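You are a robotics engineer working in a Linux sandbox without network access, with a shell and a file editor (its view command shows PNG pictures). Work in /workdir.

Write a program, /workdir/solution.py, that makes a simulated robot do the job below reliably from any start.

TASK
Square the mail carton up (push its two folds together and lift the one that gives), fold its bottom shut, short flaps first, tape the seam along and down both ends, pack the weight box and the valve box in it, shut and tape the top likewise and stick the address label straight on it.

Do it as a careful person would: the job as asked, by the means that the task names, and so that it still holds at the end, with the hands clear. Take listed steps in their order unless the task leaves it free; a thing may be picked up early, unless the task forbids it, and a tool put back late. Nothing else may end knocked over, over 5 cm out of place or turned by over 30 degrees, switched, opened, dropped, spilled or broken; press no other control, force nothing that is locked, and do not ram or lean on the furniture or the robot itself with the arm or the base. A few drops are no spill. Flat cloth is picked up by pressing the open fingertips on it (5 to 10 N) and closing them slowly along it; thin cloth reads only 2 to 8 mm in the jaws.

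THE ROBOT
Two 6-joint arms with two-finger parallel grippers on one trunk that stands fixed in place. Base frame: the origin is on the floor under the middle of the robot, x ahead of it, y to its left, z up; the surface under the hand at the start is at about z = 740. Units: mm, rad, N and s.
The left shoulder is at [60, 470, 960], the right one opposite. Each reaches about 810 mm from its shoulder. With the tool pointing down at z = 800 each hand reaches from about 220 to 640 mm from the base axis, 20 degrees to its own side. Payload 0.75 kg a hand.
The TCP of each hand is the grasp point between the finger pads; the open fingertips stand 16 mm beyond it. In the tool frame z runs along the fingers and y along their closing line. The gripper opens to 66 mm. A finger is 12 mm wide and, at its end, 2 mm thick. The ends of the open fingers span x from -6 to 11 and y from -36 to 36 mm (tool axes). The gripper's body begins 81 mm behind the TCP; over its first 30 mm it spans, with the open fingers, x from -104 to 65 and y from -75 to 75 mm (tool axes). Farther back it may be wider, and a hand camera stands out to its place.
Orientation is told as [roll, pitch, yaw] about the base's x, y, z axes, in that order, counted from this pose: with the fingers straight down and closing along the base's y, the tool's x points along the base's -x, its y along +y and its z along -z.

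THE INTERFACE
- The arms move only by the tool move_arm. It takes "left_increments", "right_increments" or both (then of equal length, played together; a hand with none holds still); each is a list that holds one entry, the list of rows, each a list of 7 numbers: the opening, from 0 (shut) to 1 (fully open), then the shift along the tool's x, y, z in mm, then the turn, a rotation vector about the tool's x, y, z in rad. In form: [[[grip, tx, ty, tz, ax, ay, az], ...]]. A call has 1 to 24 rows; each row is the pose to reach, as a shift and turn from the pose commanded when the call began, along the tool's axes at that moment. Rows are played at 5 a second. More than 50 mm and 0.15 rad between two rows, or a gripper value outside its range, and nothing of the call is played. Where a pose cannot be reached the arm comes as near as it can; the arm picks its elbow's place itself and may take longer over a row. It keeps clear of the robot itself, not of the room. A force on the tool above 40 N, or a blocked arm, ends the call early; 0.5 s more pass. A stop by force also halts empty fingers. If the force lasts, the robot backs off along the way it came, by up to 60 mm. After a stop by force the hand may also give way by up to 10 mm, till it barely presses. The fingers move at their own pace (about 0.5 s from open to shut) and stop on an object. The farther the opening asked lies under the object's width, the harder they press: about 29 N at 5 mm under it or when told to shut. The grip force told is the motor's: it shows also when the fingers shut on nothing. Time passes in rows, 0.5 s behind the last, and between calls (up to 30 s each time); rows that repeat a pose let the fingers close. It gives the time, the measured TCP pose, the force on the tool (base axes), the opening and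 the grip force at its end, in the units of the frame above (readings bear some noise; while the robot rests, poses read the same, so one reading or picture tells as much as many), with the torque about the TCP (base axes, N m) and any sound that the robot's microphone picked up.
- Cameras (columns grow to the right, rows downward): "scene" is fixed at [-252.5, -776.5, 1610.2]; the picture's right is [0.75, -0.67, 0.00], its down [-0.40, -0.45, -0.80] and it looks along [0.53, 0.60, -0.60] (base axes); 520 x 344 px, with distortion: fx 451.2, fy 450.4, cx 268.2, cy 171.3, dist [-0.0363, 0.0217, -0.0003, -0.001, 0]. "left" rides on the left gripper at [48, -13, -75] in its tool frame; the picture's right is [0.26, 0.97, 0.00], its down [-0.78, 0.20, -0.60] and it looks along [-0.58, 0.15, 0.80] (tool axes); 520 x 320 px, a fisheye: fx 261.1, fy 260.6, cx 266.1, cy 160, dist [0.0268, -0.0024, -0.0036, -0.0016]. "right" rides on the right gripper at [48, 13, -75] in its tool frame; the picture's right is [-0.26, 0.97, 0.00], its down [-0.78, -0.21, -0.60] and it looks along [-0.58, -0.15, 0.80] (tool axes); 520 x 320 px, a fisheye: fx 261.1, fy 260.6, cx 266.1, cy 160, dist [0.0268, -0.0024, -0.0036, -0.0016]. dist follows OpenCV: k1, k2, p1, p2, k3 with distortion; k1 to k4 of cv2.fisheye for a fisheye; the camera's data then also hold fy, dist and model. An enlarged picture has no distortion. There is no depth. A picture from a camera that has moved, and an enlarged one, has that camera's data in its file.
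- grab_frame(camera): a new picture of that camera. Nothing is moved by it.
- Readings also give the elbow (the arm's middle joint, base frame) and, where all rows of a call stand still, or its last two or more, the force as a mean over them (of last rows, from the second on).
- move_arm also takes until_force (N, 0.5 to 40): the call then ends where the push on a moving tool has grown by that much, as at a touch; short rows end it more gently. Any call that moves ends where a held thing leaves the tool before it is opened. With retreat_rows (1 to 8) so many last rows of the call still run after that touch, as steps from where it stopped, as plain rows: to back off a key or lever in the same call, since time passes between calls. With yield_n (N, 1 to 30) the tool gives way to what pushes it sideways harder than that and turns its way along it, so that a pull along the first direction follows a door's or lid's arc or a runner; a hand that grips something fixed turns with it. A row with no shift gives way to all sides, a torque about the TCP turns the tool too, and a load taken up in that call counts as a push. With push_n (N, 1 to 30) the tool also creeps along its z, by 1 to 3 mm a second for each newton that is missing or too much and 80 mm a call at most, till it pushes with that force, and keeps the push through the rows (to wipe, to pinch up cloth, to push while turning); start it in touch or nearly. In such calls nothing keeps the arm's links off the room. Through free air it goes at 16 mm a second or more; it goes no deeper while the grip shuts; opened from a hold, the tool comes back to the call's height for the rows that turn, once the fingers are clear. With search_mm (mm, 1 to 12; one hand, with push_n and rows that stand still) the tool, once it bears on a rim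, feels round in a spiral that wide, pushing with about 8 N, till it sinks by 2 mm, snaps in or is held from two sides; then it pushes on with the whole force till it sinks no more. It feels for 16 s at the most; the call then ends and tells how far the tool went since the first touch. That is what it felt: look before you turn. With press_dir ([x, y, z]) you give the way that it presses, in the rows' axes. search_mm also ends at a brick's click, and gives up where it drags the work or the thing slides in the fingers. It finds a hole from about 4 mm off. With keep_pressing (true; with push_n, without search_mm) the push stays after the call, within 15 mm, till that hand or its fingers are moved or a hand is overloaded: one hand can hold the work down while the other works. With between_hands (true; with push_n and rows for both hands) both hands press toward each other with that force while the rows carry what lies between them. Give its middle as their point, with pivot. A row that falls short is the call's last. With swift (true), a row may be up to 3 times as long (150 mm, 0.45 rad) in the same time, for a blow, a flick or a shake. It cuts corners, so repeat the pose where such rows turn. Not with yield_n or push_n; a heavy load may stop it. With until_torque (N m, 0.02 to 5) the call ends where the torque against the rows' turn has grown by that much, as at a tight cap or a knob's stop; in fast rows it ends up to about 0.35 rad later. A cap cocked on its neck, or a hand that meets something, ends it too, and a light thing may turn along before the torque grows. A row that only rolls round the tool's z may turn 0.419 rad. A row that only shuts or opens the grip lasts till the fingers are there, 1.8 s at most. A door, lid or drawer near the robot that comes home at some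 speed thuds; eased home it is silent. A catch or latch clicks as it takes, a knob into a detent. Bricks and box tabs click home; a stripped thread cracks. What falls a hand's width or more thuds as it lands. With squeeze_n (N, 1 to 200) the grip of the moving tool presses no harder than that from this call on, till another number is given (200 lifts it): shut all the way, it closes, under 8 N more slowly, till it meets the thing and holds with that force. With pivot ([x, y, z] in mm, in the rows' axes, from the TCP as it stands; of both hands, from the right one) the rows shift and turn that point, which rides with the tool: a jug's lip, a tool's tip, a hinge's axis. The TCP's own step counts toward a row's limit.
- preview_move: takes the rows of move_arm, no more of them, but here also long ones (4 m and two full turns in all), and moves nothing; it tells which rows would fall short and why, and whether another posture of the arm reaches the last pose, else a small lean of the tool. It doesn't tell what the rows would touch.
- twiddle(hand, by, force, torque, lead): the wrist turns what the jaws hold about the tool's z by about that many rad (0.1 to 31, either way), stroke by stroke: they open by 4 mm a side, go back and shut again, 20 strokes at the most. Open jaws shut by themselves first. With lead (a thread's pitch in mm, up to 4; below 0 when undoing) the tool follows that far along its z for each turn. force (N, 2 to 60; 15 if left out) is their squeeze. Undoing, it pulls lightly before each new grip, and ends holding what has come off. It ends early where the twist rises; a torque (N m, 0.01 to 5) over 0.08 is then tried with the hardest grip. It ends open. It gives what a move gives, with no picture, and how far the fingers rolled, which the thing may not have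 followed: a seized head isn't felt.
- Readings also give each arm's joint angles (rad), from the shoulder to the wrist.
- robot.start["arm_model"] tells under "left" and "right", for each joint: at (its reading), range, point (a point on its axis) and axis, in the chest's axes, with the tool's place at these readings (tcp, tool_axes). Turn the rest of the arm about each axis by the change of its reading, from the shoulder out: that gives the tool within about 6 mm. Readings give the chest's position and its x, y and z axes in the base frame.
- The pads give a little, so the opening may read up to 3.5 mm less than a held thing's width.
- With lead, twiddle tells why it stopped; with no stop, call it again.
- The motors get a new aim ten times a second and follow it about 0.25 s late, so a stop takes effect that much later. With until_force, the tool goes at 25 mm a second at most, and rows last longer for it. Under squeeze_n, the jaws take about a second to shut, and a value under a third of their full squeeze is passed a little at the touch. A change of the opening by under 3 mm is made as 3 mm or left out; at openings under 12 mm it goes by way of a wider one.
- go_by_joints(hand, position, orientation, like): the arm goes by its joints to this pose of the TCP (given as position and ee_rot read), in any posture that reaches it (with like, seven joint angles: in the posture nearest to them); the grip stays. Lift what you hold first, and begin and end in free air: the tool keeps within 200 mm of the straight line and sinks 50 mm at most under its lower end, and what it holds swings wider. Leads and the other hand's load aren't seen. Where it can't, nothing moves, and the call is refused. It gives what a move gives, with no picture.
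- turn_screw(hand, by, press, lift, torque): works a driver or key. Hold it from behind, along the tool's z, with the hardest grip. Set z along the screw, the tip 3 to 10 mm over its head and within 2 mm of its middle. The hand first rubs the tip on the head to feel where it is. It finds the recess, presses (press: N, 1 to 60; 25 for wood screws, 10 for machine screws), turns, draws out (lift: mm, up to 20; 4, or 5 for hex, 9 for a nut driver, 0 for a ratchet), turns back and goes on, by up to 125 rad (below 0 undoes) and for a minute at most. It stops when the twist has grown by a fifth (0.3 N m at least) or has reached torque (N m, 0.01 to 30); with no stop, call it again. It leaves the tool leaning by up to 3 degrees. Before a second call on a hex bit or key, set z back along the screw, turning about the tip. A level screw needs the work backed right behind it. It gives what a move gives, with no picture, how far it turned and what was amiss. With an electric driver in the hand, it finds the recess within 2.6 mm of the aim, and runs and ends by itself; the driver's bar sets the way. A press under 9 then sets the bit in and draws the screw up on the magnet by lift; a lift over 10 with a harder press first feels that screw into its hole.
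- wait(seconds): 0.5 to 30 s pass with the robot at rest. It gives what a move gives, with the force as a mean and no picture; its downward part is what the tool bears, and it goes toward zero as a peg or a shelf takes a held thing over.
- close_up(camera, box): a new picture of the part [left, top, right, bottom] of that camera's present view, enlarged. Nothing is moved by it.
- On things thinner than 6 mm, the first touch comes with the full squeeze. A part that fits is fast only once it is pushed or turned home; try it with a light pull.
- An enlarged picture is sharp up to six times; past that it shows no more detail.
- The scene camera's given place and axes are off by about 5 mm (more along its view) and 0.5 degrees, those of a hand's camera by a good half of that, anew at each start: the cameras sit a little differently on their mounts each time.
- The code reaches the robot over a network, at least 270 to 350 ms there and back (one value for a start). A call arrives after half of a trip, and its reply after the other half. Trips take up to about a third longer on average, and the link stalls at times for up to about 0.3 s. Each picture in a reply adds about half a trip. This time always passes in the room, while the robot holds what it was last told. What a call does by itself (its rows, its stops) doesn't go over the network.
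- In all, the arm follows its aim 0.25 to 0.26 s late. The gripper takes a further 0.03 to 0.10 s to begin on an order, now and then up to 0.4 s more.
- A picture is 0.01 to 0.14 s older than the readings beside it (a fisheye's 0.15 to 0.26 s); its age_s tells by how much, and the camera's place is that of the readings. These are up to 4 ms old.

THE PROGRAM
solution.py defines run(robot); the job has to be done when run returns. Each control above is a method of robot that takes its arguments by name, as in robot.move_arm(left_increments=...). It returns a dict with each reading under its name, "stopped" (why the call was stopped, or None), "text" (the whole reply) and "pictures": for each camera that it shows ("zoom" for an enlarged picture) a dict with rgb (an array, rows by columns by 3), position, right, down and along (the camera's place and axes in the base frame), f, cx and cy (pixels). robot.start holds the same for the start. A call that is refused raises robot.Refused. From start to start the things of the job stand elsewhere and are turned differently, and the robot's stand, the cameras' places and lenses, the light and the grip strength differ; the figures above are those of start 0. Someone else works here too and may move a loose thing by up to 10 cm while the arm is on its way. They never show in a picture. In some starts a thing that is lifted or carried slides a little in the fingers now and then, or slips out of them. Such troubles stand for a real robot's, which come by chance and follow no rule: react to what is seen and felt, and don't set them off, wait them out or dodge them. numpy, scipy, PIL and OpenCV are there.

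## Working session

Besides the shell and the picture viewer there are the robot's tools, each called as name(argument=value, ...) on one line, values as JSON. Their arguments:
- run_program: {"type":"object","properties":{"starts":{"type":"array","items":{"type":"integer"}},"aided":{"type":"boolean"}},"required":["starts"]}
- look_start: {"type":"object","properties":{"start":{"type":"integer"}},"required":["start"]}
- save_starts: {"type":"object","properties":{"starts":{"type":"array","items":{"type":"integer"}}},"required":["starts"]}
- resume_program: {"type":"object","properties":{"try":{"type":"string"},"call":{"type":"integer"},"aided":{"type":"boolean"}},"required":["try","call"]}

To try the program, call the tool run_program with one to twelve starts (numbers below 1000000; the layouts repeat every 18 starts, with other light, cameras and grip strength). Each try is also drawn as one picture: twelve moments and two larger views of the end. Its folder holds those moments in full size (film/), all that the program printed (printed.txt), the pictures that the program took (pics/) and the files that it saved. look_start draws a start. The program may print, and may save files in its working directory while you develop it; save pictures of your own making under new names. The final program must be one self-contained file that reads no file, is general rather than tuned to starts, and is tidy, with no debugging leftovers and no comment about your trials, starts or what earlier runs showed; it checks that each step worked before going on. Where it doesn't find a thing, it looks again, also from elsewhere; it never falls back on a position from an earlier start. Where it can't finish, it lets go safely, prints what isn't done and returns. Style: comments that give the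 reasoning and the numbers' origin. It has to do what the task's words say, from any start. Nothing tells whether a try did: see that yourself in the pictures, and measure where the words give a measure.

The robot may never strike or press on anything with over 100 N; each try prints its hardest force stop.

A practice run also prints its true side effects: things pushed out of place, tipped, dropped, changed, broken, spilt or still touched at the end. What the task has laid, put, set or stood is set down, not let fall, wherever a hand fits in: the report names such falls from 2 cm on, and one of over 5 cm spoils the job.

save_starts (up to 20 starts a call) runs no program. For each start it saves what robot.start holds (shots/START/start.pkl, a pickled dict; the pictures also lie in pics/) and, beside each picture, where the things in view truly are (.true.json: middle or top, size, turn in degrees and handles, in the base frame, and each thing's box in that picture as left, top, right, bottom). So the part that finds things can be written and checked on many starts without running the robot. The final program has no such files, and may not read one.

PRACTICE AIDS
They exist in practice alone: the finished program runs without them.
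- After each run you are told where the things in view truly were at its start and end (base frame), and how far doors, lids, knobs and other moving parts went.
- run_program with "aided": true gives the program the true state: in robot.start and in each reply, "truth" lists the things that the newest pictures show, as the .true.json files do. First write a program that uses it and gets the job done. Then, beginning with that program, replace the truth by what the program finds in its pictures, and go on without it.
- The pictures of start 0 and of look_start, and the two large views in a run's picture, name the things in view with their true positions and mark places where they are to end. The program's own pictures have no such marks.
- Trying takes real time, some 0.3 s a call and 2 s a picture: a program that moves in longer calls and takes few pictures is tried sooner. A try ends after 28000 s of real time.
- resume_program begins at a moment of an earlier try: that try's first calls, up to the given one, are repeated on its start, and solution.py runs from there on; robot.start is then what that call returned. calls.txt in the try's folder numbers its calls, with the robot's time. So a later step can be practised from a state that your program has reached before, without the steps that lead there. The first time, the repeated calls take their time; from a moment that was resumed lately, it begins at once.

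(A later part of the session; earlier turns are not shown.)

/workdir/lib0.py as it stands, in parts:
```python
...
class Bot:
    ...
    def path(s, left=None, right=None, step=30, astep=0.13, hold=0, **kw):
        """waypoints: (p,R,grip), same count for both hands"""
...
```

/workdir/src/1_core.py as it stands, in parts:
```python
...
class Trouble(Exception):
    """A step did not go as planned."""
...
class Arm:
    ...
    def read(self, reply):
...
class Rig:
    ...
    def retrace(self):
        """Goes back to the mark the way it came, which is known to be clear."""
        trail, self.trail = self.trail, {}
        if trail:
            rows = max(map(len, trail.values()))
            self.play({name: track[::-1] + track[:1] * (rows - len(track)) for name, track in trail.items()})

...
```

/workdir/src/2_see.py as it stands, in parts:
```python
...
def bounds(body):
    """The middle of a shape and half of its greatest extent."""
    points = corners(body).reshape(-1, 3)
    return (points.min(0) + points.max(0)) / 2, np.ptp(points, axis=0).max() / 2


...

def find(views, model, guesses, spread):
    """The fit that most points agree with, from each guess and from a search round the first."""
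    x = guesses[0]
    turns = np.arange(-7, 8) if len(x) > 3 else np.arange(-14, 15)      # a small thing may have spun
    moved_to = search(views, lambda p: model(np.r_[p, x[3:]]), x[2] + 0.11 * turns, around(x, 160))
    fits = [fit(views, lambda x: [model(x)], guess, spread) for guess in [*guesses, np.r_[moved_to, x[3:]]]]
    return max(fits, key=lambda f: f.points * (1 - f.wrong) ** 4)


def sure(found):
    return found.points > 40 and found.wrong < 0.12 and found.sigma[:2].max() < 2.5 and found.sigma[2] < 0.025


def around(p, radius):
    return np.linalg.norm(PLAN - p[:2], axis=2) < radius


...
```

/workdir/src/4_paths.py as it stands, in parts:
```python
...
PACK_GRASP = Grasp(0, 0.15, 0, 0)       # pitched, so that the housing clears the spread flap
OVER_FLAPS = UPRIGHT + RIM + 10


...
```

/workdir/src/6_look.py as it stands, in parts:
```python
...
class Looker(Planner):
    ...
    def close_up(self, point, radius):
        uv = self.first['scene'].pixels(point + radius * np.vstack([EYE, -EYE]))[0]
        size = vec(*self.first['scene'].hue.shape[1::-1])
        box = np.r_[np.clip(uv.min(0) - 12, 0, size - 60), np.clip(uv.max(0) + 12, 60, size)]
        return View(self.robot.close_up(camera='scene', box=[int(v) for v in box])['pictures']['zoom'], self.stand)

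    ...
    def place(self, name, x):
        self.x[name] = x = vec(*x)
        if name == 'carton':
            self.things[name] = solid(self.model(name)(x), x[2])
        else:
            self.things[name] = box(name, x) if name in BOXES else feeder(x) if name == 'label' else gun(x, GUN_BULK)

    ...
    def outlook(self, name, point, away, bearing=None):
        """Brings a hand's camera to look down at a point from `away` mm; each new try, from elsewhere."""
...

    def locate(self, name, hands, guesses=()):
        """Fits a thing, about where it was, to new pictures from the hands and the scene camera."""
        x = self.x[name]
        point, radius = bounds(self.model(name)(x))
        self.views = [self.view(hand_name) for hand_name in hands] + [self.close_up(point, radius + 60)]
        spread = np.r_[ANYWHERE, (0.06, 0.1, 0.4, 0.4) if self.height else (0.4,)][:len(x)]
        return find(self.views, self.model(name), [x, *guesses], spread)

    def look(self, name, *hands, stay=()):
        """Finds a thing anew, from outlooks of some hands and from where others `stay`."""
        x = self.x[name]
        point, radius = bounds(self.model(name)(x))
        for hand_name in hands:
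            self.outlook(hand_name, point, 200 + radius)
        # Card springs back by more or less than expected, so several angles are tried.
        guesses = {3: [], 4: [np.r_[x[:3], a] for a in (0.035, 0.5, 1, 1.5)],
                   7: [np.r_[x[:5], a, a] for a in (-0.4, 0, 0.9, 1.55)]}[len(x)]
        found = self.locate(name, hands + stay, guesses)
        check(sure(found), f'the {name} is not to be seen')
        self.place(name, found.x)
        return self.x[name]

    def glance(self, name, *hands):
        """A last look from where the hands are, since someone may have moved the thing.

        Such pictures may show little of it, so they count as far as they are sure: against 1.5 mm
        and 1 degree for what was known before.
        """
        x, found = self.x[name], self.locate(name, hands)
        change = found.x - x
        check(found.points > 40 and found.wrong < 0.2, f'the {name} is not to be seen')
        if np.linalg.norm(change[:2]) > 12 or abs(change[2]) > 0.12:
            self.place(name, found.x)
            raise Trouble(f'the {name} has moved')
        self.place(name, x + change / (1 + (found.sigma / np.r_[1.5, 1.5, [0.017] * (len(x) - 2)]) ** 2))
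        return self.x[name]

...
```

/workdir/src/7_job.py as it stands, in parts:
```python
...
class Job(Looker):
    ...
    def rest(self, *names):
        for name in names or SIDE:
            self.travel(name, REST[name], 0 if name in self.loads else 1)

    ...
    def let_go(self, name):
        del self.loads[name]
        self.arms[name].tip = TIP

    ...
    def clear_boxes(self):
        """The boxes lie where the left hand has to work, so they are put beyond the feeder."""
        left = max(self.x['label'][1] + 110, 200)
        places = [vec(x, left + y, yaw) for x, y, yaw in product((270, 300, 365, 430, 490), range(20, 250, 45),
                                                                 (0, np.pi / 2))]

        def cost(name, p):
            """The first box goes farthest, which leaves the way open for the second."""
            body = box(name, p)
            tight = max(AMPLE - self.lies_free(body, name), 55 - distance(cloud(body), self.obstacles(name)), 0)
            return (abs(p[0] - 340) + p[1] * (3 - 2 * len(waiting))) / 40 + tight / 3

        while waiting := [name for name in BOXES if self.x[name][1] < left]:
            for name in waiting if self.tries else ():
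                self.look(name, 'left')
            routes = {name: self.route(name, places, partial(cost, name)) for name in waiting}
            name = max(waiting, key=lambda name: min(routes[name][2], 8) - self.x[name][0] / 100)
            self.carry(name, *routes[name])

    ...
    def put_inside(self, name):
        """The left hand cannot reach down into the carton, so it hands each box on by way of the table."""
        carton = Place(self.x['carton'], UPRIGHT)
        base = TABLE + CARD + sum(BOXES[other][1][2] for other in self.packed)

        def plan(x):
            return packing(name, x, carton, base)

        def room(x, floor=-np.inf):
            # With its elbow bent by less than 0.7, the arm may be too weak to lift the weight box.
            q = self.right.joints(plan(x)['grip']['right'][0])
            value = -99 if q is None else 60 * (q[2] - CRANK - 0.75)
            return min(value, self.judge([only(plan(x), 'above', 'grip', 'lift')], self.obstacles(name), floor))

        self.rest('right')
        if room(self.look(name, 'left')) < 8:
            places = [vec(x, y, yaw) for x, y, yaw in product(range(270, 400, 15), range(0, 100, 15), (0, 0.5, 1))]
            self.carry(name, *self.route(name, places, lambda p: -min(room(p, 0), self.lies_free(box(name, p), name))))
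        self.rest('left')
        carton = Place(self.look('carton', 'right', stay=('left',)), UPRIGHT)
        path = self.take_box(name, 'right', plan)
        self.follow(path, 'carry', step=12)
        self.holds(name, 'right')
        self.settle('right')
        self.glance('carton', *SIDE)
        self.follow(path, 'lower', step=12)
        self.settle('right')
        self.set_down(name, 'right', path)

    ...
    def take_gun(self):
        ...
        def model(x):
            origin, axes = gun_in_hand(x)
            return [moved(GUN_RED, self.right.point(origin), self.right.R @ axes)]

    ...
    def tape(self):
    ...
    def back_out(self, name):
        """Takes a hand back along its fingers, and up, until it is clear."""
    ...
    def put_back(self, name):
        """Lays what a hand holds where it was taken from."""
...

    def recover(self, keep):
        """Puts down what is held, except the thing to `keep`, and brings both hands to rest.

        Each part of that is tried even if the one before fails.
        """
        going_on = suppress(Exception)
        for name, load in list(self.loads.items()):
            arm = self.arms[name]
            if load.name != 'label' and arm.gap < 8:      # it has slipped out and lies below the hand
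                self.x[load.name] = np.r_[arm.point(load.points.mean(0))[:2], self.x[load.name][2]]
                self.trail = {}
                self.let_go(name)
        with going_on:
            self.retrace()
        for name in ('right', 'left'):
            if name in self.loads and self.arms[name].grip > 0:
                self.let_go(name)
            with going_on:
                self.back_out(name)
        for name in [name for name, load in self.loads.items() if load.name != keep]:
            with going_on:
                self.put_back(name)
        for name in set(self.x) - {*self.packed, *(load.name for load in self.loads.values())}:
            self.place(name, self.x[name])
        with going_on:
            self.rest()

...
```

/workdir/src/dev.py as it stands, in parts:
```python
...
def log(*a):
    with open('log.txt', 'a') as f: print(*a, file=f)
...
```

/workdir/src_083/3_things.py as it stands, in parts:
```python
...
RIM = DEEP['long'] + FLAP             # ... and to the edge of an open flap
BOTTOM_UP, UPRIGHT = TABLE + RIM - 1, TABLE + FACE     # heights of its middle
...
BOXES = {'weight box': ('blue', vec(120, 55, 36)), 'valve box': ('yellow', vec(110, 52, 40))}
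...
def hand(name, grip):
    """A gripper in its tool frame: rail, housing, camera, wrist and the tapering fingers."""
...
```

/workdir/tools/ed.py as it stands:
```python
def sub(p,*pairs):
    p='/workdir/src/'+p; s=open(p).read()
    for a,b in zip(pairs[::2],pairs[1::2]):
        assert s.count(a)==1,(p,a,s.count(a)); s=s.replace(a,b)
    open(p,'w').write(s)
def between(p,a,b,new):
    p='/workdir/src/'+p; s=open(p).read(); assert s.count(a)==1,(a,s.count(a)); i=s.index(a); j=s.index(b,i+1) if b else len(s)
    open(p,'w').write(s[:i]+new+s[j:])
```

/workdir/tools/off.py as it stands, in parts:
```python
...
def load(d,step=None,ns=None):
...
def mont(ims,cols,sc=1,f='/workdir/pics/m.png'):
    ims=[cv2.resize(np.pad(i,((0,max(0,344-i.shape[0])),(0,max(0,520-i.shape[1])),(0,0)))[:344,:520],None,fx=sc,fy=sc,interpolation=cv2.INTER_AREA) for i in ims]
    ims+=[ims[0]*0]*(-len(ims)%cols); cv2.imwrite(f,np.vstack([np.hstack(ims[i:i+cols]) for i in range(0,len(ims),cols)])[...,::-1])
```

View /workdir/pics/m.png

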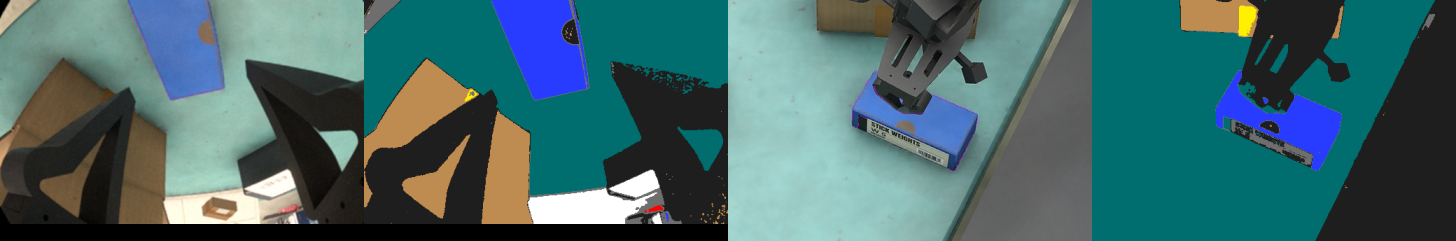

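```bash
cd /workdir/tools; cat off.py | head -60; cat > /tmp/q3.py <<'E'
import sys; sys.path.insert(0,'/workdir/tools')
from off import *
V,M,T=load('088_start72',ns=[374,375,393,394])
for v in V:
    g=v.hue[...,2]*10; t=v.mask['table']; level=np.median(g[t&(g>4.2)])
    print(round(level,2),np.histogram(g[t]-level,np.arange(-2,0.3,0.2))[0])
E
python3 /tmp/q3.py
```

```text
"""offline helpers: from off import *"""
import sys,glob,pickle,json,time,numpy as np
exec(compile(''.join(open(f).read() for f in sorted(glob.glob('/workdir/src/[1-7]_*.py'))),'src','exec'))
np.set_printoptions(precision=1,suppress=True,linewidth=200); D=np.degrees
def load(d,step=None,ns=None):
    d=glob.glob(f'/workdir/runs/{d}')[0]; M={'left':Arm('left'),'right':Arm('right'),'scene':Stand()}; V=[]
    for r in pickle.load(open(d+'/views.pkl','rb')):
        if step and r['step']!=step or ns and r['n'] not in ns: continue
        p=dict(r['pic']); p['rgb']=cv2.imdecode(np.frombuffer(p['rgb'],np.uint8),1); m=M[r['cam']]
        if r['cam']!='scene': m.read(r['reply'])
        for h in M: M[h].cal=r['cal'][h].copy()
        v=View(p,m); v.rgb=p['rgb']; v.truth=r['truth']; v.n=r['n']; v.cam=r['cam']; V.append(v)
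    return V,M,json.load(open(d+'/truth.json'))
COL={'table':(0,110,110),'card':(190,140,80),'yellow':(255,240,0),'blue':(40,60,255),'red':(255,0,0),'white':(255,255,255)}
def classes(v):
    o=np.zeros_like(v.rgb); o[:]=110; o[v.dark]=30
    for k,c in COL.items(): o[v.mask[k]]=c
    return o
def overlay(v,bodies=(),colours=()):
    o=v.rgb.copy(); eye,axes=v.place()
    for c in colours:
        uv,ok=v.pixels(eye+v.outline(c)[0]@axes.T*100)
        for p in uv[ok]: o[int(p[1]+.5),int(p[0]+.5)]=(255,0,255)
    for b in bodies:
        e=silhouette(b,eye); uv,ok=v.pixels(eye+edge_planes(b,eye,*e)[0]*100)
        for p in uv[ok]: cv2.circle(o,(int(p[0]+.5),int(p[1]+.5)),1,(0,0,255),-1)
    return o
def mont(ims,cols,sc=1,f='/workdir/pics/m.png'):
    ims=[cv2.resize(np.pad(i,((0,max(0,344-i.shape[0])),(0,max(0,520-i.shape[1])),(0,0)))[:344,:520],None,fx=sc,fy=sc,interpolation=cv2.INTER_AREA) for i in ims]
    ims+=[ims[0]*0]*(-len(ims)%cols); cv2.imwrite(f,np.vstack([np.hstack(ims[i:i+cols]) for i in range(0,len(ims),cols)])[...,::-1])
5.18 [    4    12    72   676   560   500   740  1893  7825 23793 34487]
5.26 [   29   243   131   477   817  1304  2207  4783 13150 31391 53202]
5.11 [    0    23   115   809   591   519   717  1940  7433 24261 34237]
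5.26 [   37   273   133   464   719  1334  2042  4821 12578 30725 51862]
```

```bash
cd /workdir; cat > /tmp/q4.py <<'E'
import re,glob,collections,numpy as np
W=collections.defaultdict(list)
for f in sorted(glob.glob('runs/08[3-8]_start*/log.txt')):
    L=open(f).read().split('\n')
    for i,l in enumerate(L):
        m=re.match(r'@ look ([a-z ]+) \[.*?\] (?:err \[(.*?)\] )?n(\d+) w([\d.]+) s([\d.]+)',l)
        if m:
            g='close_in' in L[i-1] or 'fold:' in L[i-1]
            W[m[1],g].append((float(m[4]),int(m[3]),m[2],f[5:16]))
for k,v in W.items():
    v.sort(reverse=True); print(k,len(v),'min n',sorted(x[1] for x in v)[:5]); print('    ',*[f'{w}/{n}[{e}]{r[1:3]}.{r[9:]}' for w,n,e,r in v[:9]])
E
python3 /tmp/q4.py; sed -n 215,256p src/2_see.py
```

```text
('valve box', True) 313 min n [19, 26, 31, 33, 34]
     0.36/105[7.4 -5.6 -0.8]86.56 0.11/187[6.4 -2. 1. ]84.45 0.1/238[-1.3 -6.2 0.8]88.72 0.08/36[-5.4 1.6 -2.7]86.57 0.08/34[-2.6 2.6 -0.3]86.57 0.08/33[-3.9 2.3 -0.4]86.57 0.08/31[-3.6 1.9 -0.3]86.57 0.05/86[-4.4 2. -0.9]86.57 0.05/26[6. 2.3 -0.3]86.57
('weight box', True) 355 min n [57, 67, 74, 76, 82]
     0.21/206[-2.1 -5.9 0.1]88.72 0.21/200[-2. -5.6 0.1]88.72 0.11/204[-2.1 -6. -0. ]88.72 0.08/282[4. -3.3 -0.2]88.68 0.08/279[-0.1 -0.1 0.1]88.70 0.08/250[-1.2 -6.2 0.1]88.72 0.02/179[-1.2 -0.4 -0.1]88.61 0.02/178[1.2 -1.6 -0.3]87.60 0.02/172[0.2 -0.3 -0.3]85.46
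('carton', True) 949 min n [52, 54, 87, 91, 96]
     0.09/495[0.3 -3.3 -0.5]85.48 0.08/399[-4. -0.2 -0.2]87.67 0.07/529[-1.7 -1.7 0. ]83.37 0.07/521[1.2 1.9 0.3]88.71 0.07/502[2.4 -5.4 -0.1]88.68 0.06/522[1.6 -1.1 0.1]83.42 0.06/508[4.6 -0.3 -0.2]87.63 0.06/467[-4.7 -3.3 -0.3]83.36 0.06/461[-3.4 -1.1 0.3]88.65
('carton', False) 1222 min n [95, 111, 115, 153, 160]
     0.16/95[23.2 7.7 10.6]83.45 0.15/115[39.4 34.2 4.7]83.45 0.13/111[30.2 11.4 7.6]83.45 0.12/160[37.2 27. 4. ]83.45 0.09/198[21.3 1. 3.2]83.45 0.02/682[2.4 -4. 0.1]88.68 0.02/505[-3.9 -6.3 -1.2]88.72 0.02/457[-2.7 -5.8 -0.8]88.72 0.02/226[-1.7 2.4 -1.3]88.69
('tape gun', False) 193 min n [27, 36, 36, 41, 124]
     0.2/27[-4.8 -0.3 -27.3]86.54 0.06/36[0.7 0.1 -19.4]86.54 0.05/36[0.4 0.8 -19.9]86.54 0.04/41[2.8 1.7 -16.3]86.54 0.0/460[-1.6 -0.3 -0.4]83.52 0.0/433[-0.5 -5.9 -0.4]88.68 0.0/423[-0.5 -0.2 -0.6]83.52 0.0/422[-1.9 -0.6 0.3]83.52 0.0/422[-1.6 -0.4 -0. ]83.52
('tape gun', True) 375 min n [73, 108, 110, 111, 112]
     0.85/73[-33.7 -11.9 0. ]86.54 0.03/351[-4.7 -7.8 -0.3]88.72 0.02/392[-5. -7.6 -0.5]88.72 0.02/378[-5.3 -8. -0.5]88.72 0.01/354[-4.4 -0.5 -0.2]83.49 0.01/351[-5.1 -0.4 -0. ]84.49 0.01/351[-4.7 0.1 -0.4]84.49 0.01/334[-0.8 -1.3 -0.5]88.70 0.01/333[-4.7 -1.1 -0.9]84.49
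('weight box', False) 81 min n [53, 95, 101, 114, 114]
     0.08/184[-2.5 -5.6 0. ]88.72 0.02/95[-2.6 -6.7 -0.1]88.72 0.01/333[-1.5 0.2 0.2]86.40 0.01/316[-1.6 0.4 0.4]88.40 0.01/315[-0.8 0.2 0.7]83.40 0.01/315[-0.6 -0.5 -0.3]83.40 0.01/314[-1.6 -0.1 0.3]87.40 0.01/309[-0.4 -0.5 -0.1]83.40 0.01/297[1. -2. -0.6]88.66
('valve box', False) 64 min n [0, 0, 0, 0, 0]
     0.99/0[108.9 282.1 3.1]88.85 0.99/0[108.9 282.1 3.1]88.85 0.99/0[108.9 282.1 3.1]88.85 0.99/0[108.9 282.1 3.1]88.85 0.99/0[108.9 282.1 3.1]88.85 0.05/90[-3.6 0.3 -0.7]86.57 0.05/77[-3.4 1.1 -0.8]86.57 0.05/69[-4. 0.7 -0.5]86.57 0.05/67[-3.3 1.1 -0.7]86.57
('label', False) 88 min n [93, 115, 117, 119, 119]
     0.02/135[-1.1 -2.5 -0.1]85.53 0.02/119[-2.2 -2.5 -0.2]86.53 0.02/117[-3.7 -2.8 -0.7]88.73 0.02/115[-1.2 -3.3 -1.4]85.46 0.02/93[-8. 2.8 0.2]85.41 0.01/344[3.4 0.7 -0. ]83.38 0.01/344[0.8 -3. -0.3]88.66 0.01/339[-0.7 0.5 0.2]88.40 0.01/337[5.4 -0.2 -0.2]84.45
            bodies, places = model(x), {view: view.place() for view in views}
            return np.concatenate([[]] + [
                np.einsum('ni,ni->n', edge_planes(bodies[n], places[view][0], *edges)[1] @ places[view][1], rays)
                for n, view, rays, edges in pairs])

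        error = errors(x)
        slopes = np.column_stack([(errors(x + d) - error) * 1e3 for d in np.diag(spread) / 1e3])
        # The points of one outline share their errors, so an outline counts for 40 of them at most.
        trust = np.concatenate([[]] + [np.full(len(pair[2]), 40 / (40 + len(pair[2]))) for pair in pairs])
        change = np.zeros(len(x))
        for _ in range(4):
            weight = trust / (1 + ((error + slopes @ change) * 3 / gate) ** 2) * min(1, 6 / gate) ** 2
            normal_matrix = slopes.T @ (slopes * weight[:, None]) + np.eye(len(x))
            change = -np.linalg.solve(normal_matrix, slopes.T @ (weight * error) + (x - prior) / spread)
        x = x + change * spread
    table = own = 0.1
    for body, view in product(model(x), views):
        inner = (body.middle[:, None] + 0.75 * (corners(body) - body.middle[:, None])).reshape(-1, 3)
        table += view.sample(view.mask['table'], inner).sum()
        own += view.sample(view.mask[body.colour], inner).sum()
    return Fit(x, np.sqrt(np.diag(np.linalg.inv(normal_matrix))) * spread,
               int((np.abs(error + slopes @ change) < 1.5).sum()), table / (table + own))


CELL = 4          # mm a cell in plans of the table, which cover all that the arms reach
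PLAN = np.dstack(np.meshgrid(np.arange(120, 860, CELL), np.arange(-900, 800, CELL), indexing='ij'))


def votes(views, colour, z):
    """For each cell of the plan, in how many views its point at height z has the colour."""
    points = np.column_stack([PLAN.reshape(-1, 2), np.full(PLAN.size // 2, z)])
    return sum(np.float32(v.sample(v.mask[colour], points)) for v in views).reshape(PLAN.shape[:2])


def footprint(body, origin, size):
    """The cells that a shape covers, in a plan whose first cell lies at the origin."""
    plan = np.zeros(size, np.uint8)
    for block in corners(body):
        cv2.fillConvexPoly(plan, cv2.convexHull(np.int32((block[:, 1::-1] - origin[::-1]) / CELL + 0.5)), 1)
    return filled(plan)
```

```bash
cd /workdir; grep -H "the held thing\|the hel$\|thud" runs/0[78]*_start*/log.txt | sed 's/runs\///; s/\/log.txt//; s/STOPPED stopped in//; s/the held thing left.*//' | cut -c1-170; grep -H -B2 "not in the hand" runs/0[78]*_start*/log.txt | sed 's/runs\///; s/\/log.txt//' | cut -c1-190; ls runs | grep -c "^0[78]"
```

```text
074_start3:209 558 take_gun:331/follow:27 r[321 -578 911] e[0 0 0] F[-1 1 -1] g0.0  row 20 (right hand): 
082_start31:213 501 take_gun:366/follow:31 r[319 -512 820] e[0 0 0] F[-3 0 0] g0.0  row 8 (right hand): 
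083_start40:833 1808 take_gun:366/follow:31 r[436 -531 815] e[0 0 0] F[0 0 1] g0.0  row 7 (right hand): 
083_start52:620 1366 take_gun:366/follow:31 r[574 -570 848] e[0 0 0] F[3 0 1] g0.0  row 12 (right hand): 
084_start40:864 1998 take_gun:371/follow:31 r[439 -532 815] e[0 0 0] F[2 0 1] g0.0  row 8 (right hand): 
085_start44:217 555 take_gun:371/follow:31 r[411 -629 891] e[0 0 0] F[-1 0 0] g0.0  row 18 (right hand): 
085_start47:482 1114 take_gun:371/follow:31 r[414 -606 921] e[0 0 0] F[1 -2 0] g0.6  row 21 (right hand): 
085_start50:659 1448 put_back:586/lay_gun:384 r[501 -543 1025] e[0 0 0] F[-1 0 -1] g0.0 heard: snap, thud  row 17 (right hand): 
086_start40:262 593 take_gun:371/follow:31 r[423 -554 875] e[0 0 0] F[-1 1 -1] g0.0  row 16 (right hand): 
086_start44:499 1161 take_gun:371/follow:31 r[416 -626 898] e[0 0 0] F[0 1 0] g0.0  row 19 (right hand): 
086_start50:319 755 take_gun:371/follow:31 r[411 -565 822] e[0 0 0] F[0 -1 0] g0.0  row 8 (right hand): 
086_start50:533 1187 take_gun:371/follow:31 r[399 -582 912] e[0 0 0] F[0 2 -1] g0.0  row 20 (right hand): 
086_start54:289 682 seal:456/tape:436 r[542 -439 1124] e[0 0 0] F[-3 -1 -3] g0.0 heard: thud  row 20 (right hand): 
088_start68:257 613 take_gun:377/follow:32 r[494 -498 818] e[0 0 0] F[-2 2 0] g0.0  row 8 (right hand): 
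088_start69:280 685 tape:452/follow:32 l[449 -91 940] e[0 0 0] F[9 -7 2] g0.0 r[372 -131 1198] e[0 0 0] F[-2 -2 -5] g21.8 ROLL[18 121 127] ax[2 -3] est[5 114 128]  row 8 
088_start85:72 171 carry:111/follow:32 l[266 172 797] e[0 0 0] F[-1 1 0] g20.2  row 7 (left hand): 
080_start28-71 165 take_box:70/follow:31 l[360 69 778] e[-3 4 -9] F[0 -2 -10] g58.2
080_start28-@ carry weight box {'goal': array([365., 220.,   0.]), 'grasp': Grasp(shift=0, pitch=0.15, turn=0, lean=-0.25), 'back': 0, 'up': 10} 12.0
080_start28:@ TROUBLE the weight box is not in the hand ['clear_boxes:126', 'carry:107', 'take_box:71', 'holds:75', 'check:-1504']
--
080_start35-76 193 take_box:70/follow:31 l[376 68 782] e[-1 1 -6] F[0 0 -10] g58.3
080_start35-@ carry weight box {'goal': array([365., 220.,   0.]), 'grasp': Grasp(shift=0, pitch=0.15, turn=0, lean=0.25), 'back': 0, 'up': 10} 11.47530303391352
080_start35:@ TROUBLE the weight box is not in the hand ['clear_boxes:126', 'carry:107', 'take_box:71', 'holds:75', 'check:-1504']
--
080_start35-98 234 take_box:70/follow:31 l[375 73 782] e[1 2 -6] F[1 0 -9] g58.0
080_start35-@ carry weight box {'goal': array([365., 220.,   0.]), 'grasp': Grasp(shift=0, pitch=0.15, turn=0, lean=0.25), 'back': 0, 'up': 10} 12.0
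080_start35:@ TROUBLE the weight box is not in the hand ['clear_boxes:126', 'carry:107', 'take_box:71', 'holds:75', 'check:-1504']
113
```

```bash
cd /workdir; sed -n 140,175p src/5_plan.py; cat src/dev.py | head -70; for r in 086_start54 088_start72 086_start55 087_start60; do grep -m1 -A5 "take_gun:37[0-9] r.*g21" runs/$r/log.txt | cut -c1-150; done
```

```text
            value = AMPLE
            for a, b in zip(way, way[1:]):
                n = 2 + int(np.abs((b - a) * (3, 3, 3, 1, 1, 1)).max() / 0.2)
                for q in np.linspace(a, b, n)[1:]:
                    # The room asked for grows with the distance from either end, which may be tight.
                    wanted = min(2 * AMPLE, *[e + 40 * np.abs(q - end).max() for e, end in zip(ends, (arm.q, goal))])
                    value = min(value, AMPLE + room(q) - wanted)
                    if value <= floor:
                        return value
            return value

        ways = [bent_over([arm.q, *a, *via, *b, goal])
                for a, via, b in product(raised(arm.q), ([], [REST[name]]), raised(goal))]
        self.swing(name, best(ways, score, lambda way: np.abs(np.diff(way, axis=0)).max(1).sum())[0][1:], grip)

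    def approach(self, path, *names):
        """Brings the hands to their first aims of a path, in wrist postures that last through it."""
        for name in names or SIDE:
            aims = aims_of(path, name)
            if aims:
                room, q = self.rehearse(name, aims)
                check(room > -6, 'a place is out of reach')
                self.travel(name, q, aims[0].grip)




# ======================================================================= development harness
import pickle, base64, traceback, json, zlib, sys, time
np.set_printoptions(precision=1, suppress=True, linewidth=200)
D = np.degrees
def log(*a):
    with open('log.txt', 'a') as f: print(*a, file=f)
def kpose(new):
    P=[];Q=[]
    for k,t in new.items():
        w=k.split()
        if k=='mail carton': P.append(vec(0,0,-86.75)); Q.append(t['centre'])
        elif w[:2]==['mail','carton'] and w[2]!='inside':
            p={'left':vec(0,121.75,0),'right':vec(0,-121.75,0),'front':vec(0,0,-86.75),'back':vec(0,0,86.75)}[w[2]]
            if w[3]=='wall': P.append(p); Q.append(t['centre'])
            else: P.append(p+vec((47 if p[1] else 51)*(1 if w[3]=='top' else -1),0,0)); Q.append(t['pivot'])
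    if 'mail carton' not in new or len(P)<3: return None
    P,Q=np.array(P),np.array(Q); R=Rotation.align_vectors(Q-Q.mean(0),P-P.mean(0))[0].as_matrix()
    return Q.mean(0)-R@P.mean(0),R
class Spy:
    def __init__(s, robot):
        s.robot=robot; s.start=robot.start; s.Refused=robot.Refused; s.job=None; s.extra=None; s.n=0; s.truth={}; s.new={}; s.pics=[]; s.pending=None; s.clock=robot.start.get('clock',0); s.see(robot.start); s.lastct=''; s.t0=time.process_time()
    def see(s,r):
        if 'truth' in r: s.new={t['name']:t for t in r['truth']}; s.truth.update(s.new)
    def ct(s):
        n=s.new; o=[]
        if 'mail carton' in n:
            t=n['mail carton']; k=kpose(n); w=[x['now'] for m,x in n.items() if m.endswith('wall') and 'now' in x]
            if k and w and abs(w[0]-90)<15: o.append('K%s y%.0f t%s'%(k[0].round().astype(int),t['yaw']+90,t['tilt']))
            else: o.append(f"C{[int(x) for x in t['centre']]} y{t['yaw']+90:.0f} t{t['tilt']}")
        for k in sorted(n):
            if 'now' in n[k] and 'back wall' not in k and 'right wall' not in k: o.append(''.join(w[0] for w in k.split()[2:])[:2]+f"{n[k]['now']:.0f}")
        return ' '.join(o)
    def flush(s):
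        if not s.pending: return
        name,where,r,hands=s.pending; s.pending=None; o=f"{s.n:3d} {s.clock:5.0f} {where}"
        for h in hands:
            a=s.job.arms[h]; o+=f" {h[0]}{a.p.round().astype(int)} e{(a.p-a.aim.p).round().astype(int)} F{np.round(r[h+'_wrist_force']).astype(int)} g{a.gap}"
            if np.linalg.norm(a.p-a.aim.p)>22 or np.abs(a.q-a.now).max()>.3: o+=f" FAR q{D(a.q).round().astype(int)} now{D(a.now).round().astype(int)} "+' '.join(l for l in r['text'].split('\n') if not l.startswith(('left_','right_','clock','chest','truth')))[:200]
        o+=''.join(' '+l for l in r.get('text','').split('\n') if 'heard' in l)
        if s.extra and 'right' in hands: o+=s.extra()
        if r.get('stopped'): o+=' STOPPED '+r['stopped'][:90]
        c=s.ct()
        if c!=s.lastct and c[:1] in ('K','C'): o+=' | '+c; s.lastct=c
        log(' '.join(o.split()).replace('[ ','['))
    def __getattr__(s,name):
        def call(**k):
            s.flush(); fr=[f for f in traceback.extract_stack() if f.filename==run.__code__.co_filename and JOBLINE<f.lineno<DEVLINE]
            r=getattr(s.robot,name)(**k); s.n+=1; s.see(r); s.clock=r.get('clock',s.clock)
            if name in ('grab_frame','close_up'):
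                c=k['camera']; a=s.job.arms.get(c); pic=r['pictures']['zoom' if name=='close_up' else c]
                s.pics.append(dict(n=s.n,step=s.step,cam=c,pic={**pic,'rgb':cv2.imencode('.png',np.uint8(pic['rgb']))[1].tobytes()},reply={x:y for x,y in (r if 'left_position' in r else s.last).items() if x not in('pictures','text','truth')},truth=s.new,cal={h:m.cal.copy() for h,m in {**s.job.arms,'scene':s.job.stand}.items()}))
            if 'left_position' in r: s.last=r
            s.pending=(name,(name[:4]+':'+k.get('camera','')+' ' if name!='move_arm' else '')+'/'.join(f'{f.name}:{f.lineno-JOBLINE}' for f in fr[-2:]),r,[h for h in SIDE if h+'_increments' in k])
            return r
        return call
def state(job):
    d={k:v for k,v in job.__dict__.items() if k not in ('robot','arms','left','right','stand','first') and not callable(v)}
    d['things']={k:tuple(v) for k,v in job.things.items()}; d['loads']={k:(*v[:2],tuple(v[2])) for k,v in job.loads.items()}; d['views']=[]
    return d,{h:dict(a.__dict__) for h,a in job.arms.items()},job.stand.cal
def run(robot):
    spy=Spy(robot); spy.step='init'; spy.last=robot.start; job=Job(spy); spy.job=job; skip=None; marks={}
    if RESUME:
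        skip,(d,arms,cal),spy.n=pickle.loads(zlib.decompress(base64.b64decode(RESUME))); job.__dict__.update(d); job.stand.cal=cal; job.things={k:Shape(*v) for k,v in job.things.items()}; job.loads={k:Load(*v[:2],Aim(*v[2])) for k,v in job.loads.items()}
        for h,a in job.arms.items(): a.__dict__.update(arms[h])
        job.take(robot.start)
    spy.marks=marks
    if 'HOOK' in globals(): HOOK(job,spy)
    try:
219 528 handle:202/take_gun:372 r[419 -532 913] e[-3 3 -8] F[7 -3 -7] g21.6
220 530 handle:203/lay_gun:384 r[380 -530 914] e[-2 4 -7] F[7 -3 -7] g21.6
221 535 lay_gun:385/follow:31 r[382 -533 794] e[-1 1 -2] F[-9 1 -1] g21.9
222 537 handle:203/lay_gun:387 r[382 -533 771] e[-1 1 -3] F[2 0 2] g21.9
223 539 handle:203/lay_gun:391 r[382 -533 771] e[-1 1 -3] F[2 0 1] g59.8
224 541 lay_gun:392/follow:31 r[382 -532 879] e[-1 2 -2] F[-1 0 -5] g59.8
243 562 seal:455/take_gun:372 r[323 -578 917] e[1 3 -4] F[5 -6 -5] g21.6 ROLL[-108 -377 11] ax[-4 56] est[-265 -280 29]
244 568 seal:456/tape:436 r[463 -526 1107] e[-2 0 -5] F[-7 2 -9] g21.6 ROLL[-5 -187 141] ax[45 21] est[-117 -304 220]
245 574 seal:456/tape:436 r[560 -431 1081] e[-1 -1 -4] F[1 0 -1] g21.6 ROLL[20 -243 13] ax[-1 -5] est[15 -273 194]
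246 575 seal:456/tape:437 r[562 -428 1082] e[1 2 -3] F[5 -1 -5] g21.6 ROLL[25 -239 15] ax[0 -5] est[18 -271 195]
247 576 seal:456/tape:437 r[562 -428 1084] e[0 2 -2] F[1 1 -9] g21.6 ROLL[23 -241 15] ax[0 -5] est[17 -271 196]
248 577 seal:456/tape:437 r[562 -428 1086] e[0 1 0] F[1 1 -8] g21.6 ROLL[24 -240 18] ax[-1 -5] est[18 -271 198]
233 572 seal:460/take_gun:375 r[322 -683 917] e[-2 2 -4] F[5 -6 -7] g21.6 ROLL[-170 -455 10] ax[-5 56] est[-322 -355 29]
234 578 seal:461/tape:438 r[531 -513 1041] e[-2 -1 -5] F[-9 3 -6] g21.6 ROLL[-25 -225 1] ax[29 5] est[-54 -322 152]
235 580 seal:461/tape:438 r[558 -436 1079] e[-3 -1 -5] F[-9 1 -8] g21.6 ROLL[5 -236 12] ax[0 -1] est[11 -272 190]
236 581 seal:461/tape:439 r[561 -436 1083] e[0 -1 0] F[-9 1 -7] g21.6 ROLL[10 -240 16] ax[0 -2] est[14 -273 195]
237 581 grab:left aim_gun:426/gun_held:419
238 581 grab:right aim_gun:426/gun_held:419 | K[410 -206 876] y33 t90 bb90 bt-0 fb90 ft1 lb94 lt1 lw89 rb93
```

```bash
cd /workdir; for r in 082_start31 083_start49 084_start49 087_start67; do grep -m1 -B9 "@ carry valve" runs/$r/log.txt | cut -c1-170; done; cd tools; python3 - <<'E'
from off import *
V,M,T=load('088_start85',ns=[60,61,66,67])
V2,M,T=load('088_start85',ns=list(range(84,100)))
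mont([v.rgb for v in V+V2[:4]],4,0.8)
print([(v.n,v.cam,v.truth.get('valve box',{}).get('centre')) for v in V+V2])
E
```

```text
@ look valve box [217 143 82] err [-4.8 -0.6 -0.5] n325 w0.01 s0.3 |
68 154 take_box:66/follow:31 l[236 148 814] e[-1 1 -2] F[-2 1 3] g66.0
69 156 take_box:66/follow:31 l[218 144 776] e[0 1 -1] F[2 -2 5] g66.0
70 159 carry:109/take_box:68 l[217 144 776] e[0 1 -1] F[2 0 7] g58.8
71 161 take_box:70/follow:31 l[214 149 791] e[-3 5 -5] F[1 -1 -7] g54.9
72 166 carry:110/follow:31 l[300 365 785] e[0 -1 0] F[-2 -2 7] g54.3 | C[414, 18, 742] y-19 t0 fb0 ft0 lb0 lt0 lw2
73 168 set_down:79/follow:31 l[300 365 775] e[0 -1 -1] F[1 -1 10] g51.0
74 170 carry:111/set_down:82 l[300 365 775] e[0 -1 -1] F[-2 0 0] g66.0
75 172 set_down:83/follow:31 l[299 367 864] e[-1 1 -3] F[0 1 -5] g66.0
@ carry valve box {'goal': array([300. , 365.7,   0. ]), 'grasp': Grasp(shift=0, pitch=0.15, turn=3.141592653589793, lean=-0.45), 'back': 0, 'up': 10} -6.129307103258639
@ look valve box [219 143 83] err [-3.1 -0.6 -0.3] n170 w0.01 s0.3 |
71 159 take_box:66/follow:31 l[236 134 816] e[0 -1 0] F[-1 2 -4] g66.0
72 161 take_box:66/follow:31 l[220 141 779] e[2 -2 2] F[2 -2 3] g66.0
73 164 carry:109/take_box:68 l[220 141 778] e[1 -2 1] F[3 -4 5] g57.5
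74 166 take_box:70/follow:31 l[218 144 794] e[-1 1 -2] F[2 -3 -8] g55.7
75 173 carry:110/follow:31 l[305 363 787] e[5 -2 2] F[2 -5 11] g55.0
76 174 set_down:79/follow:31 l[304 365 778] e[4 -1 2] F[3 -2 8] g52.0
77 177 carry:111/set_down:82 l[304 366 778] e[4 0 2] F[-1 2 0] g66.0
78 179 set_down:83/follow:31 l[300 366 867] e[0 0 0] F[1 0 -8] g66.0
@ carry valve box {'goal': array([300. , 365.8,   0. ]), 'grasp': Grasp(shift=0, pitch=0.15, turn=0, lean=0.45), 'back': -40, 'up': 10} -3.3833643733137526
@ look valve box [219 143 83] err [-3.1 -0.6 -0.2] n176 w0.01 s0.3 |
91 195 take_box:66/follow:31 l[237 135 816] e[0 0 0] F[5 -9 -4] g66.0
92 197 take_box:66/follow:31 l[220 141 782] e[1 -2 5] F[2 -2 3] g66.0
93 200 carry:109/take_box:68 l[219 141 781] e[0 -2 4] F[2 -2 6] g56.6
94 202 take_box:70/follow:31 l[217 146 797] e[-2 3 1] F[0 0 -7] g56.6
95 208 carry:110/follow:31 l[302 364 789] e[2 -2 4] F[0 -3 12] g55.7
96 210 set_down:79/follow:31 l[303 365 781] e[3 -1 5] F[0 -1 6] g53.4
97 212 carry:111/set_down:82 l[302 365 781] e[2 0 5] F[-2 2 -1] g66.0
98 214 set_down:83/follow:31 l[302 365 870] e[2 -1 3] F[0 -1 -6] g66.0
@ carry valve box {'goal': array([300. , 365.4,   0. ]), 'grasp': Grasp(shift=0, pitch=0.15, turn=0, lean=0.45), 'back': -40, 'up': 10} -3.611880348852309
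@ look valve box [219 144 83] err [-2.7 0.4 -0.1] n296 w0.01 s0.3 |
66 152 close_in:47/follow:32 l[237 146 820] e[-1 -4 4] F[2 -2 3] g66.0
67 153 take_box:66/close_in:48 l[239 150 814] e[1 0 -2] F[1 -1 2] g66.0
68 154 take_box:66/close_in:48 l[237 152 815] e[0 2 -1] F[4 -4 -4] g66.0
69 155 take_box:66/close_in:48 l[237 151 814] e[-1 2 -1] F[6 -6 -4] g66.0
70 156 take_box:66/close_in:48 l[237 150 816] e[0 0 0] F[-2 1 -6] g66.0
71 156 grab:left take_box:66/close_in:49
72 156 clos:scene take_box:66/close_in:49
@ look valve box [239 191 82] err [-2.4 0.2 -0.1] n263 w0.01 s0.2 |
@ carry valve box {'goal': array([300. , 367.7,   0. ]), 'grasp': Grasp(shift=0, pitch=0.15, turn=3.141592653589793, lean=-0.45), 'back': -40, 'up': 10} -4.42770250636243
[(60, 'left', [222.0, 144.0, 760.0]), (61, 'scene', [222.0, 144.0, 760.0]), (66, 'left', [222.0, 144.0, 760.0]), (67, 'scene', [222.0, 144.0, 760.0]), (85, 'right', [218.0, 140.0, 760.0]), (86, 'scene', [218.0, 140.0, 760.0]), (89, 'right', [218.0, 140.0, 760.0]), (90, 'scene', [218.0, 140.0, 760.0]), (92, 'right', [218.0, 140.0, 760.0]), (93, 'scene', [218.0, 140.0, 760.0])]
```

View /workdir/pics/m.png

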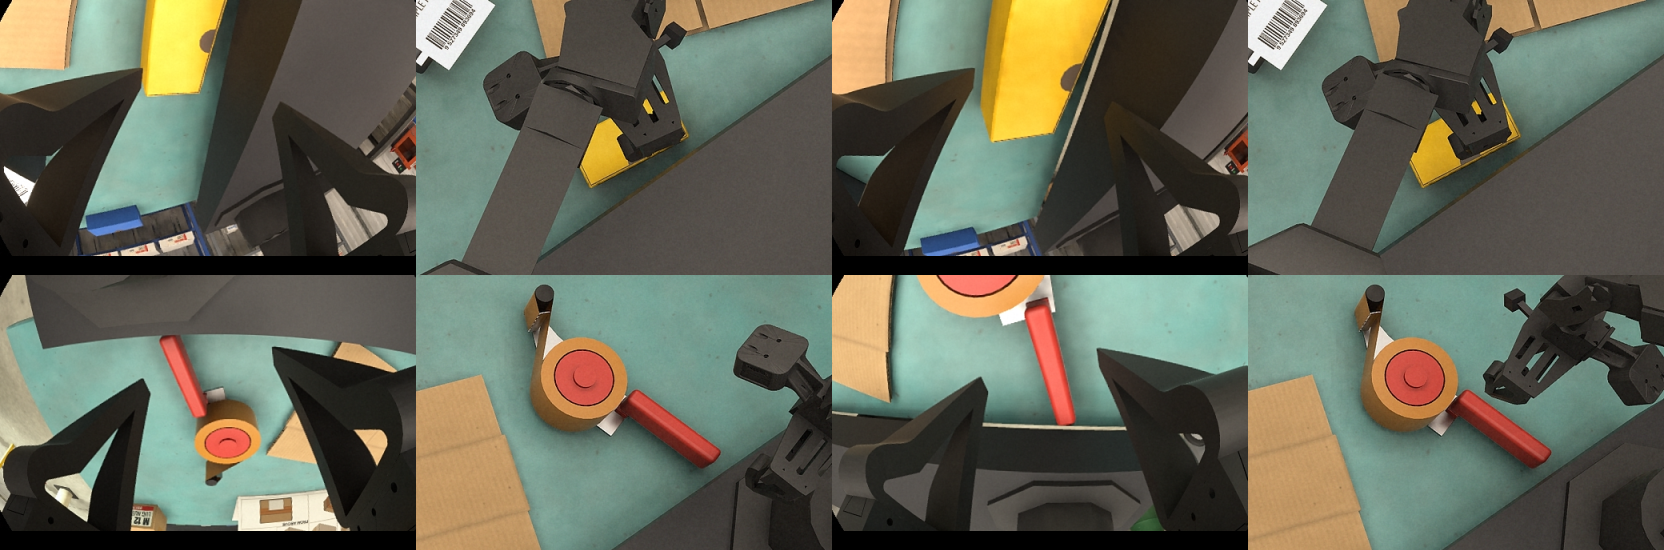

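```bash
cd /workdir; python3 - <<'E'
import sys; sys.path.insert(0,'tools')
from ed import *
sub('4_paths.py',"OVER_FLAPS = UPRIGHT + RIM + 10\n","OVER_FLAPS = UPRIGHT + RIM + 40         # the weight box sags the arm by 12 mm and may tip in the jaws\n")
sub('6_look.py',
"""    def locate(self, name, hands, guesses=()):
        \"\"\"Fits a thing, about where it was, to new pictures from the hands and the scene camera.\"\"\"
""","""    def locate(self, name, hands, guesses=(), wider=0):
        \"\"\"Fits a thing, about where it was, to new pictures from the hands and the scene camera.\"\"\"
""",
"[self.close_up(point, radius + 60)]","[self.close_up(point, radius + 60 + wider)]",
"[x, *guesses], spread)","[x, *guesses], spread, wider)",
"found.points > 40 and found.wrong < 0.2, f'the {name} is not","found.points > 40 and found.wrong < 0.4, f'the {name} is not")
between('6_look.py',"    def look(self, name","    def glance(",'''    def look(self, name, *hands, stay=()):
        """Finds a thing anew, from outlooks of some hands and from where others `stay`.

        If it is not there, they look farther afield, and then closely at the likeliest place.
        """
        for wider in (0, 250, 0):
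            x = self.x[name]
            point, radius = bounds(self.model(name)(x))
            for hand_name in hands:
                self.outlook(hand_name, point, 200 + max(radius, 0.6 * wider))
            # Card springs back by more or less than expected, so several angles are tried.
            guesses = {3: [], 4: [np.r_[x[:3], a] for a in (0.035, 0.5, 1, 1.5)],
                       7: [np.r_[x[:5], a, a] for a in (-0.4, 0, 0.9, 1.55)]}[len(x)]
            found = self.locate(name, hands + stay, guesses, wider)
            if sure(found) or wider and found.points > 20 and found.wrong < 0.12:
                self.place(name, found.x)
                if not wider:
                    return self.x[name]
        raise Trouble(f'the {name} is not to be seen')

''')
sub('2_see.py',"def find(views, model, guesses, spread):","def find(views, model, guesses, spread, wider=0):","around(x, 160))","around(x, 160 + wider))")
sub('7_job.py',
"""        while waiting := [name for name in BOXES if self.x[name][1] < left]:
            for name in waiting if self.tries else ():
                self.look(name, 'left')
""","""        for name in BOXES if self.tries else ():
            self.look(name, 'left')
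        while waiting := [name for name in BOXES if self.x[name][1] < left]:
""",
"""        self.look('carton', 'right', stay=('left',))
        self.take_gun()
        self.tape()
""","""        try:
            self.look('carton', 'right', stay=('left',))
            self.take_gun()
            self.tape()
        except Trouble:           # the flaps will spring half open behind the hand that leaves them
            self.place('carton', np.r_[self.x['carton'][:5], 0.8, 0.8])
            raise
""")
between('7_job.py',"    def recover(self, keep):","        for name in set(self.x) -",'''    def notice_slips(self):
        """What the jaws no longer hold lies below the hand."""
        for name, load in list(self.loads.items()):
            arm = self.arms[name]
            if arm.gap < {'label': -1, 'tape gun': 15}.get(load.name, 42):
                self.place(load.name, np.r_[arm.point(load.points.mean(0))[:2], self.x[load.name][2]])
                self.trail = {}
                self.let_go(name)

    def recover(self, keep):
        """Puts down what is held, except the thing to `keep`, and brings both hands to rest.

        Each part of that is tried even if the one before fails.
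        """
        going_on = suppress(Exception)
        self.notice_slips()
        with going_on:
            self.retrace()
        for name in ('right', 'left'):
            if name in self.loads and self.arms[name].grip > 0:
                self.let_go(name)
            with going_on:
                self.back_out(name)
        self.notice_slips()
        for name in [name for name, load in self.loads.items() if load.name != keep]:
            with going_on:
                self.put_back(name)
        self.notice_slips()
''')
E
grep -n "def solid" -A14 src/3_things.py; grep -n "def standing" -A26 src/3_things.py; grep -n "def clamp" -A62 src/4_paths.py
```

```text
58:def solid(body, yaw):
59-    """One block round the whole shape."""
60-    points = corners(body).reshape(-1, 3) @ rz(yaw)
61-    low, high = points.min(0), points.max(0)
62-    return shape([((low + high) / 2, EYE, (high - low) / 2)], ZERO, rz(yaw))
63-
64-
65-BOXES = {'weight box': ('blue', vec(120, 55, 36)), 'valve box': ('yellow', vec(110, 52, 40))}
66-
67-
68-def box(name, x, base=TABLE, less=0):
69-    colour, size = BOXES[name]
70-    return shape([((size - less)[2] / 2 * UP, EYE, (size - less) / 2)], vec(x[0], x[1], base), rz(x[2]), colour)
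71-
72-
52:def standing(x, height):
53-    """The carton on end; x goes on with its shear and the folds of its upper flaps."""
54-    lower = (np.pi / 2,) * 3 if height == UPRIGHT else (0, 0, 0)
55-    return shape(carton_blocks(x[3], x[4:7], lower), vec(x[0], x[1], height), rz(x[2]), 'card')
56-
57-
58-def solid(body, yaw):
59-    """One block round the whole shape."""
60-    points = corners(body).reshape(-1, 3) @ rz(yaw)
61-    low, high = points.min(0), points.max(0)
62-    return shape([((low + high) / 2, EYE, (high - low) / 2)], ZERO, rz(yaw))
63-
64-
65-BOXES = {'weight box': ('blue', vec(120, 55, 36)), 'valve box': ('yellow', vec(110, 52, 40))}
66-
67-
68-def box(name, x, base=TABLE, less=0):
69-    colour, size = BOXES[name]
70-    return shape([((size - less)[2] / 2 * UP, EYE, (size - less) / 2)], vec(x[0], x[1], base), rz(x[2]), colour)
71-
72-
73-def box_seen(name, x, base=TABLE):
74-    return box(name, x, base, vec(0.7, 0.7, 3.3))      # its colour ends short of its edges
75-
76-
77-LABEL_Z = TABLE + 75          # height of the label on its feeder
78-LABEL_HALF = vec(57, 38, 0.3)
98:def clamp(p, R, gap, rolls, force=0, tilt=0):
99-    """Both hands' fingertips flat on the end walls of a carton with axes R, in line with p.
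100-
101-    Fingertips slip on card unless they lie flat, or tilt by 0.3 at most towards their camera.
102-    """
103-    leg = {}
104-    for (name, side), roll in zip(SIDE.items(), rolls):
105-        hand_axes = R @ ry(roll - np.pi / 2) @ rx(side * np.pi / 2) @ ry(-tilt)
106-        tip = TIP + (6 * min(1, 8 * tilt), 0, 0)
107-        leg[name] = [Aim(p + R[:, 1] * side * (END + gap) - hand_axes @ tip, hand_axes, 0.9, -side * force * R[:, 1])]
108-    return leg
109-
110-
111-def chained(*legs):
112-    return {name: [aim for leg in legs for aim in leg[name]] for name in legs[0]}
113-
114-
115-CLAMP = 8         # N; 7 N on flat fingertips lift the empty carton
116-
117-
118:def clamped(at, lift, steps, above):
119-    """Legs of a move with the carton between the hands; at(t, up, gap, force) runs from t 0 to 1."""
120-    return {'above': at(0, above, 26, 0),
121-            'near': at(0, 0, 14, 0),
122-            'press': chained(at(0, 0, 0, 0), at(0, 0, 0, CLAMP)),
123-            'lift': at(0, lift(0), 0, CLAMP),
124-            'turn': chained(*[at(t, lift(t), 0, CLAMP) for t in np.arange(1, steps + 1) / steps]),
125-            'down': at(1, 0, 0, CLAMP),
126-            'off': chained(at(1, 0, 0, 0), at(1, 0, 12, 0), at(1, 60, 30, 0))}
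127-
128-
129-def swept(path, body):
130-    """The points that the carton passes through between the hands, if it ends as `body`."""
131-    def frame(left, right):
132-        y, z = unit(right.push), right.R[:, 1]
133-        return (left.p + right.p) / 2, np.array([np.cross(y, z), y, z])
134-
135-    frames = list(map(frame, *chained(path['turn'], path['down']).values()))
136-    points = (cloud(body) - frames[-1][0]) @ frames[-1][1].T
137-    return np.vstack([origin + points @ axes for origin, axes in frames])
138-
139-
140-def standing_up(x, goal):
141-    """Takes the lying carton between the hands and stands it, bottom up, at the goal."""
142-    start, end = lying_middle(x)[0], vec(goal[0], goal[1], BOTTOM_UP)
143-
144-    def at(t, up, gap, force):
145-        R = rz(x[2] + (goal[2] - x[2]) * t) @ ry((t - 1) * np.pi / 2)
146-        return clamp(start + (end - start) * t + up * UP + R @ (24, 0, 8), R, gap, (-np.pi / 2,) * 2, force)
147-
148-    return clamped(at, lambda t: 30 + 25 * np.sin(np.pi * t), 12, 90)
149-
150-
151-def turning(x, goal, turned):
152-    """Takes the standing carton to the goal; `turned` is how it stands at first and at last.
153-
154-    That is 0 for bottom up and 1 for upright; in between its open flaps swing past the robot and
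155-    the wrists roll from housing up to housing down. They hold 30 mm from the middle and tilt up
156-    at the end, which keeps the housings off the table.
157-    """
158-    hold, over = 30, turned[1] - turned[0]
159-    x = vec(x[0], x[1], min(x[2], 0.52))      # as far as the right wrist bends; the squeeze aligns the carton
160-    roll = np.pi - np.interp(min(x[2], goal[2]), (0.33, 0.44), (0.47, 0.3))     # short of the left wrist's end
161-
162-    def at(t, up, gap, force):
163-        a = np.pi * (turned[0] + over * t)
164-        pose = x[:3] + (goal[:3] - x[:3]) * t
165-        z = max((RIM - 1 - hold) * np.cos(a), -(FACE + hold) * np.cos(a)) + (WIDE + CARD) * np.sin(a)
166-        return clamp(vec(pose[0] + 35 * np.sin(a), pose[1], TABLE + z + up), rz(pose[2]) @ ry(a), gap,
167-                     (roll, np.pi), force, np.interp(a, (np.pi / 2, np.pi), (0, 0.27)))
168-
169-    return clamped(at, lambda t: over * (25 + 30 * np.sin(np.pi * t) ** 2), 2 + 18 * over, 50)
170-
171-
172-def on_flap(kind, angle, radius, off, force):
173-    """Outward distance and height of a point on a flap's outer face, and of a push on it."""
174-    a, out = np.radians(angle), CARD + off
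175-    crease = WIDE if kind == 'long' else LONG
176-    return (crease - radius * np.sin(a) + out * np.cos(a), DEEP[kind] + radius * np.cos(a) + out * np.sin(a),
177-            -force * np.cos(a), -force * np.sin(a))
178-
179-
180-def folding_short(carton):
```

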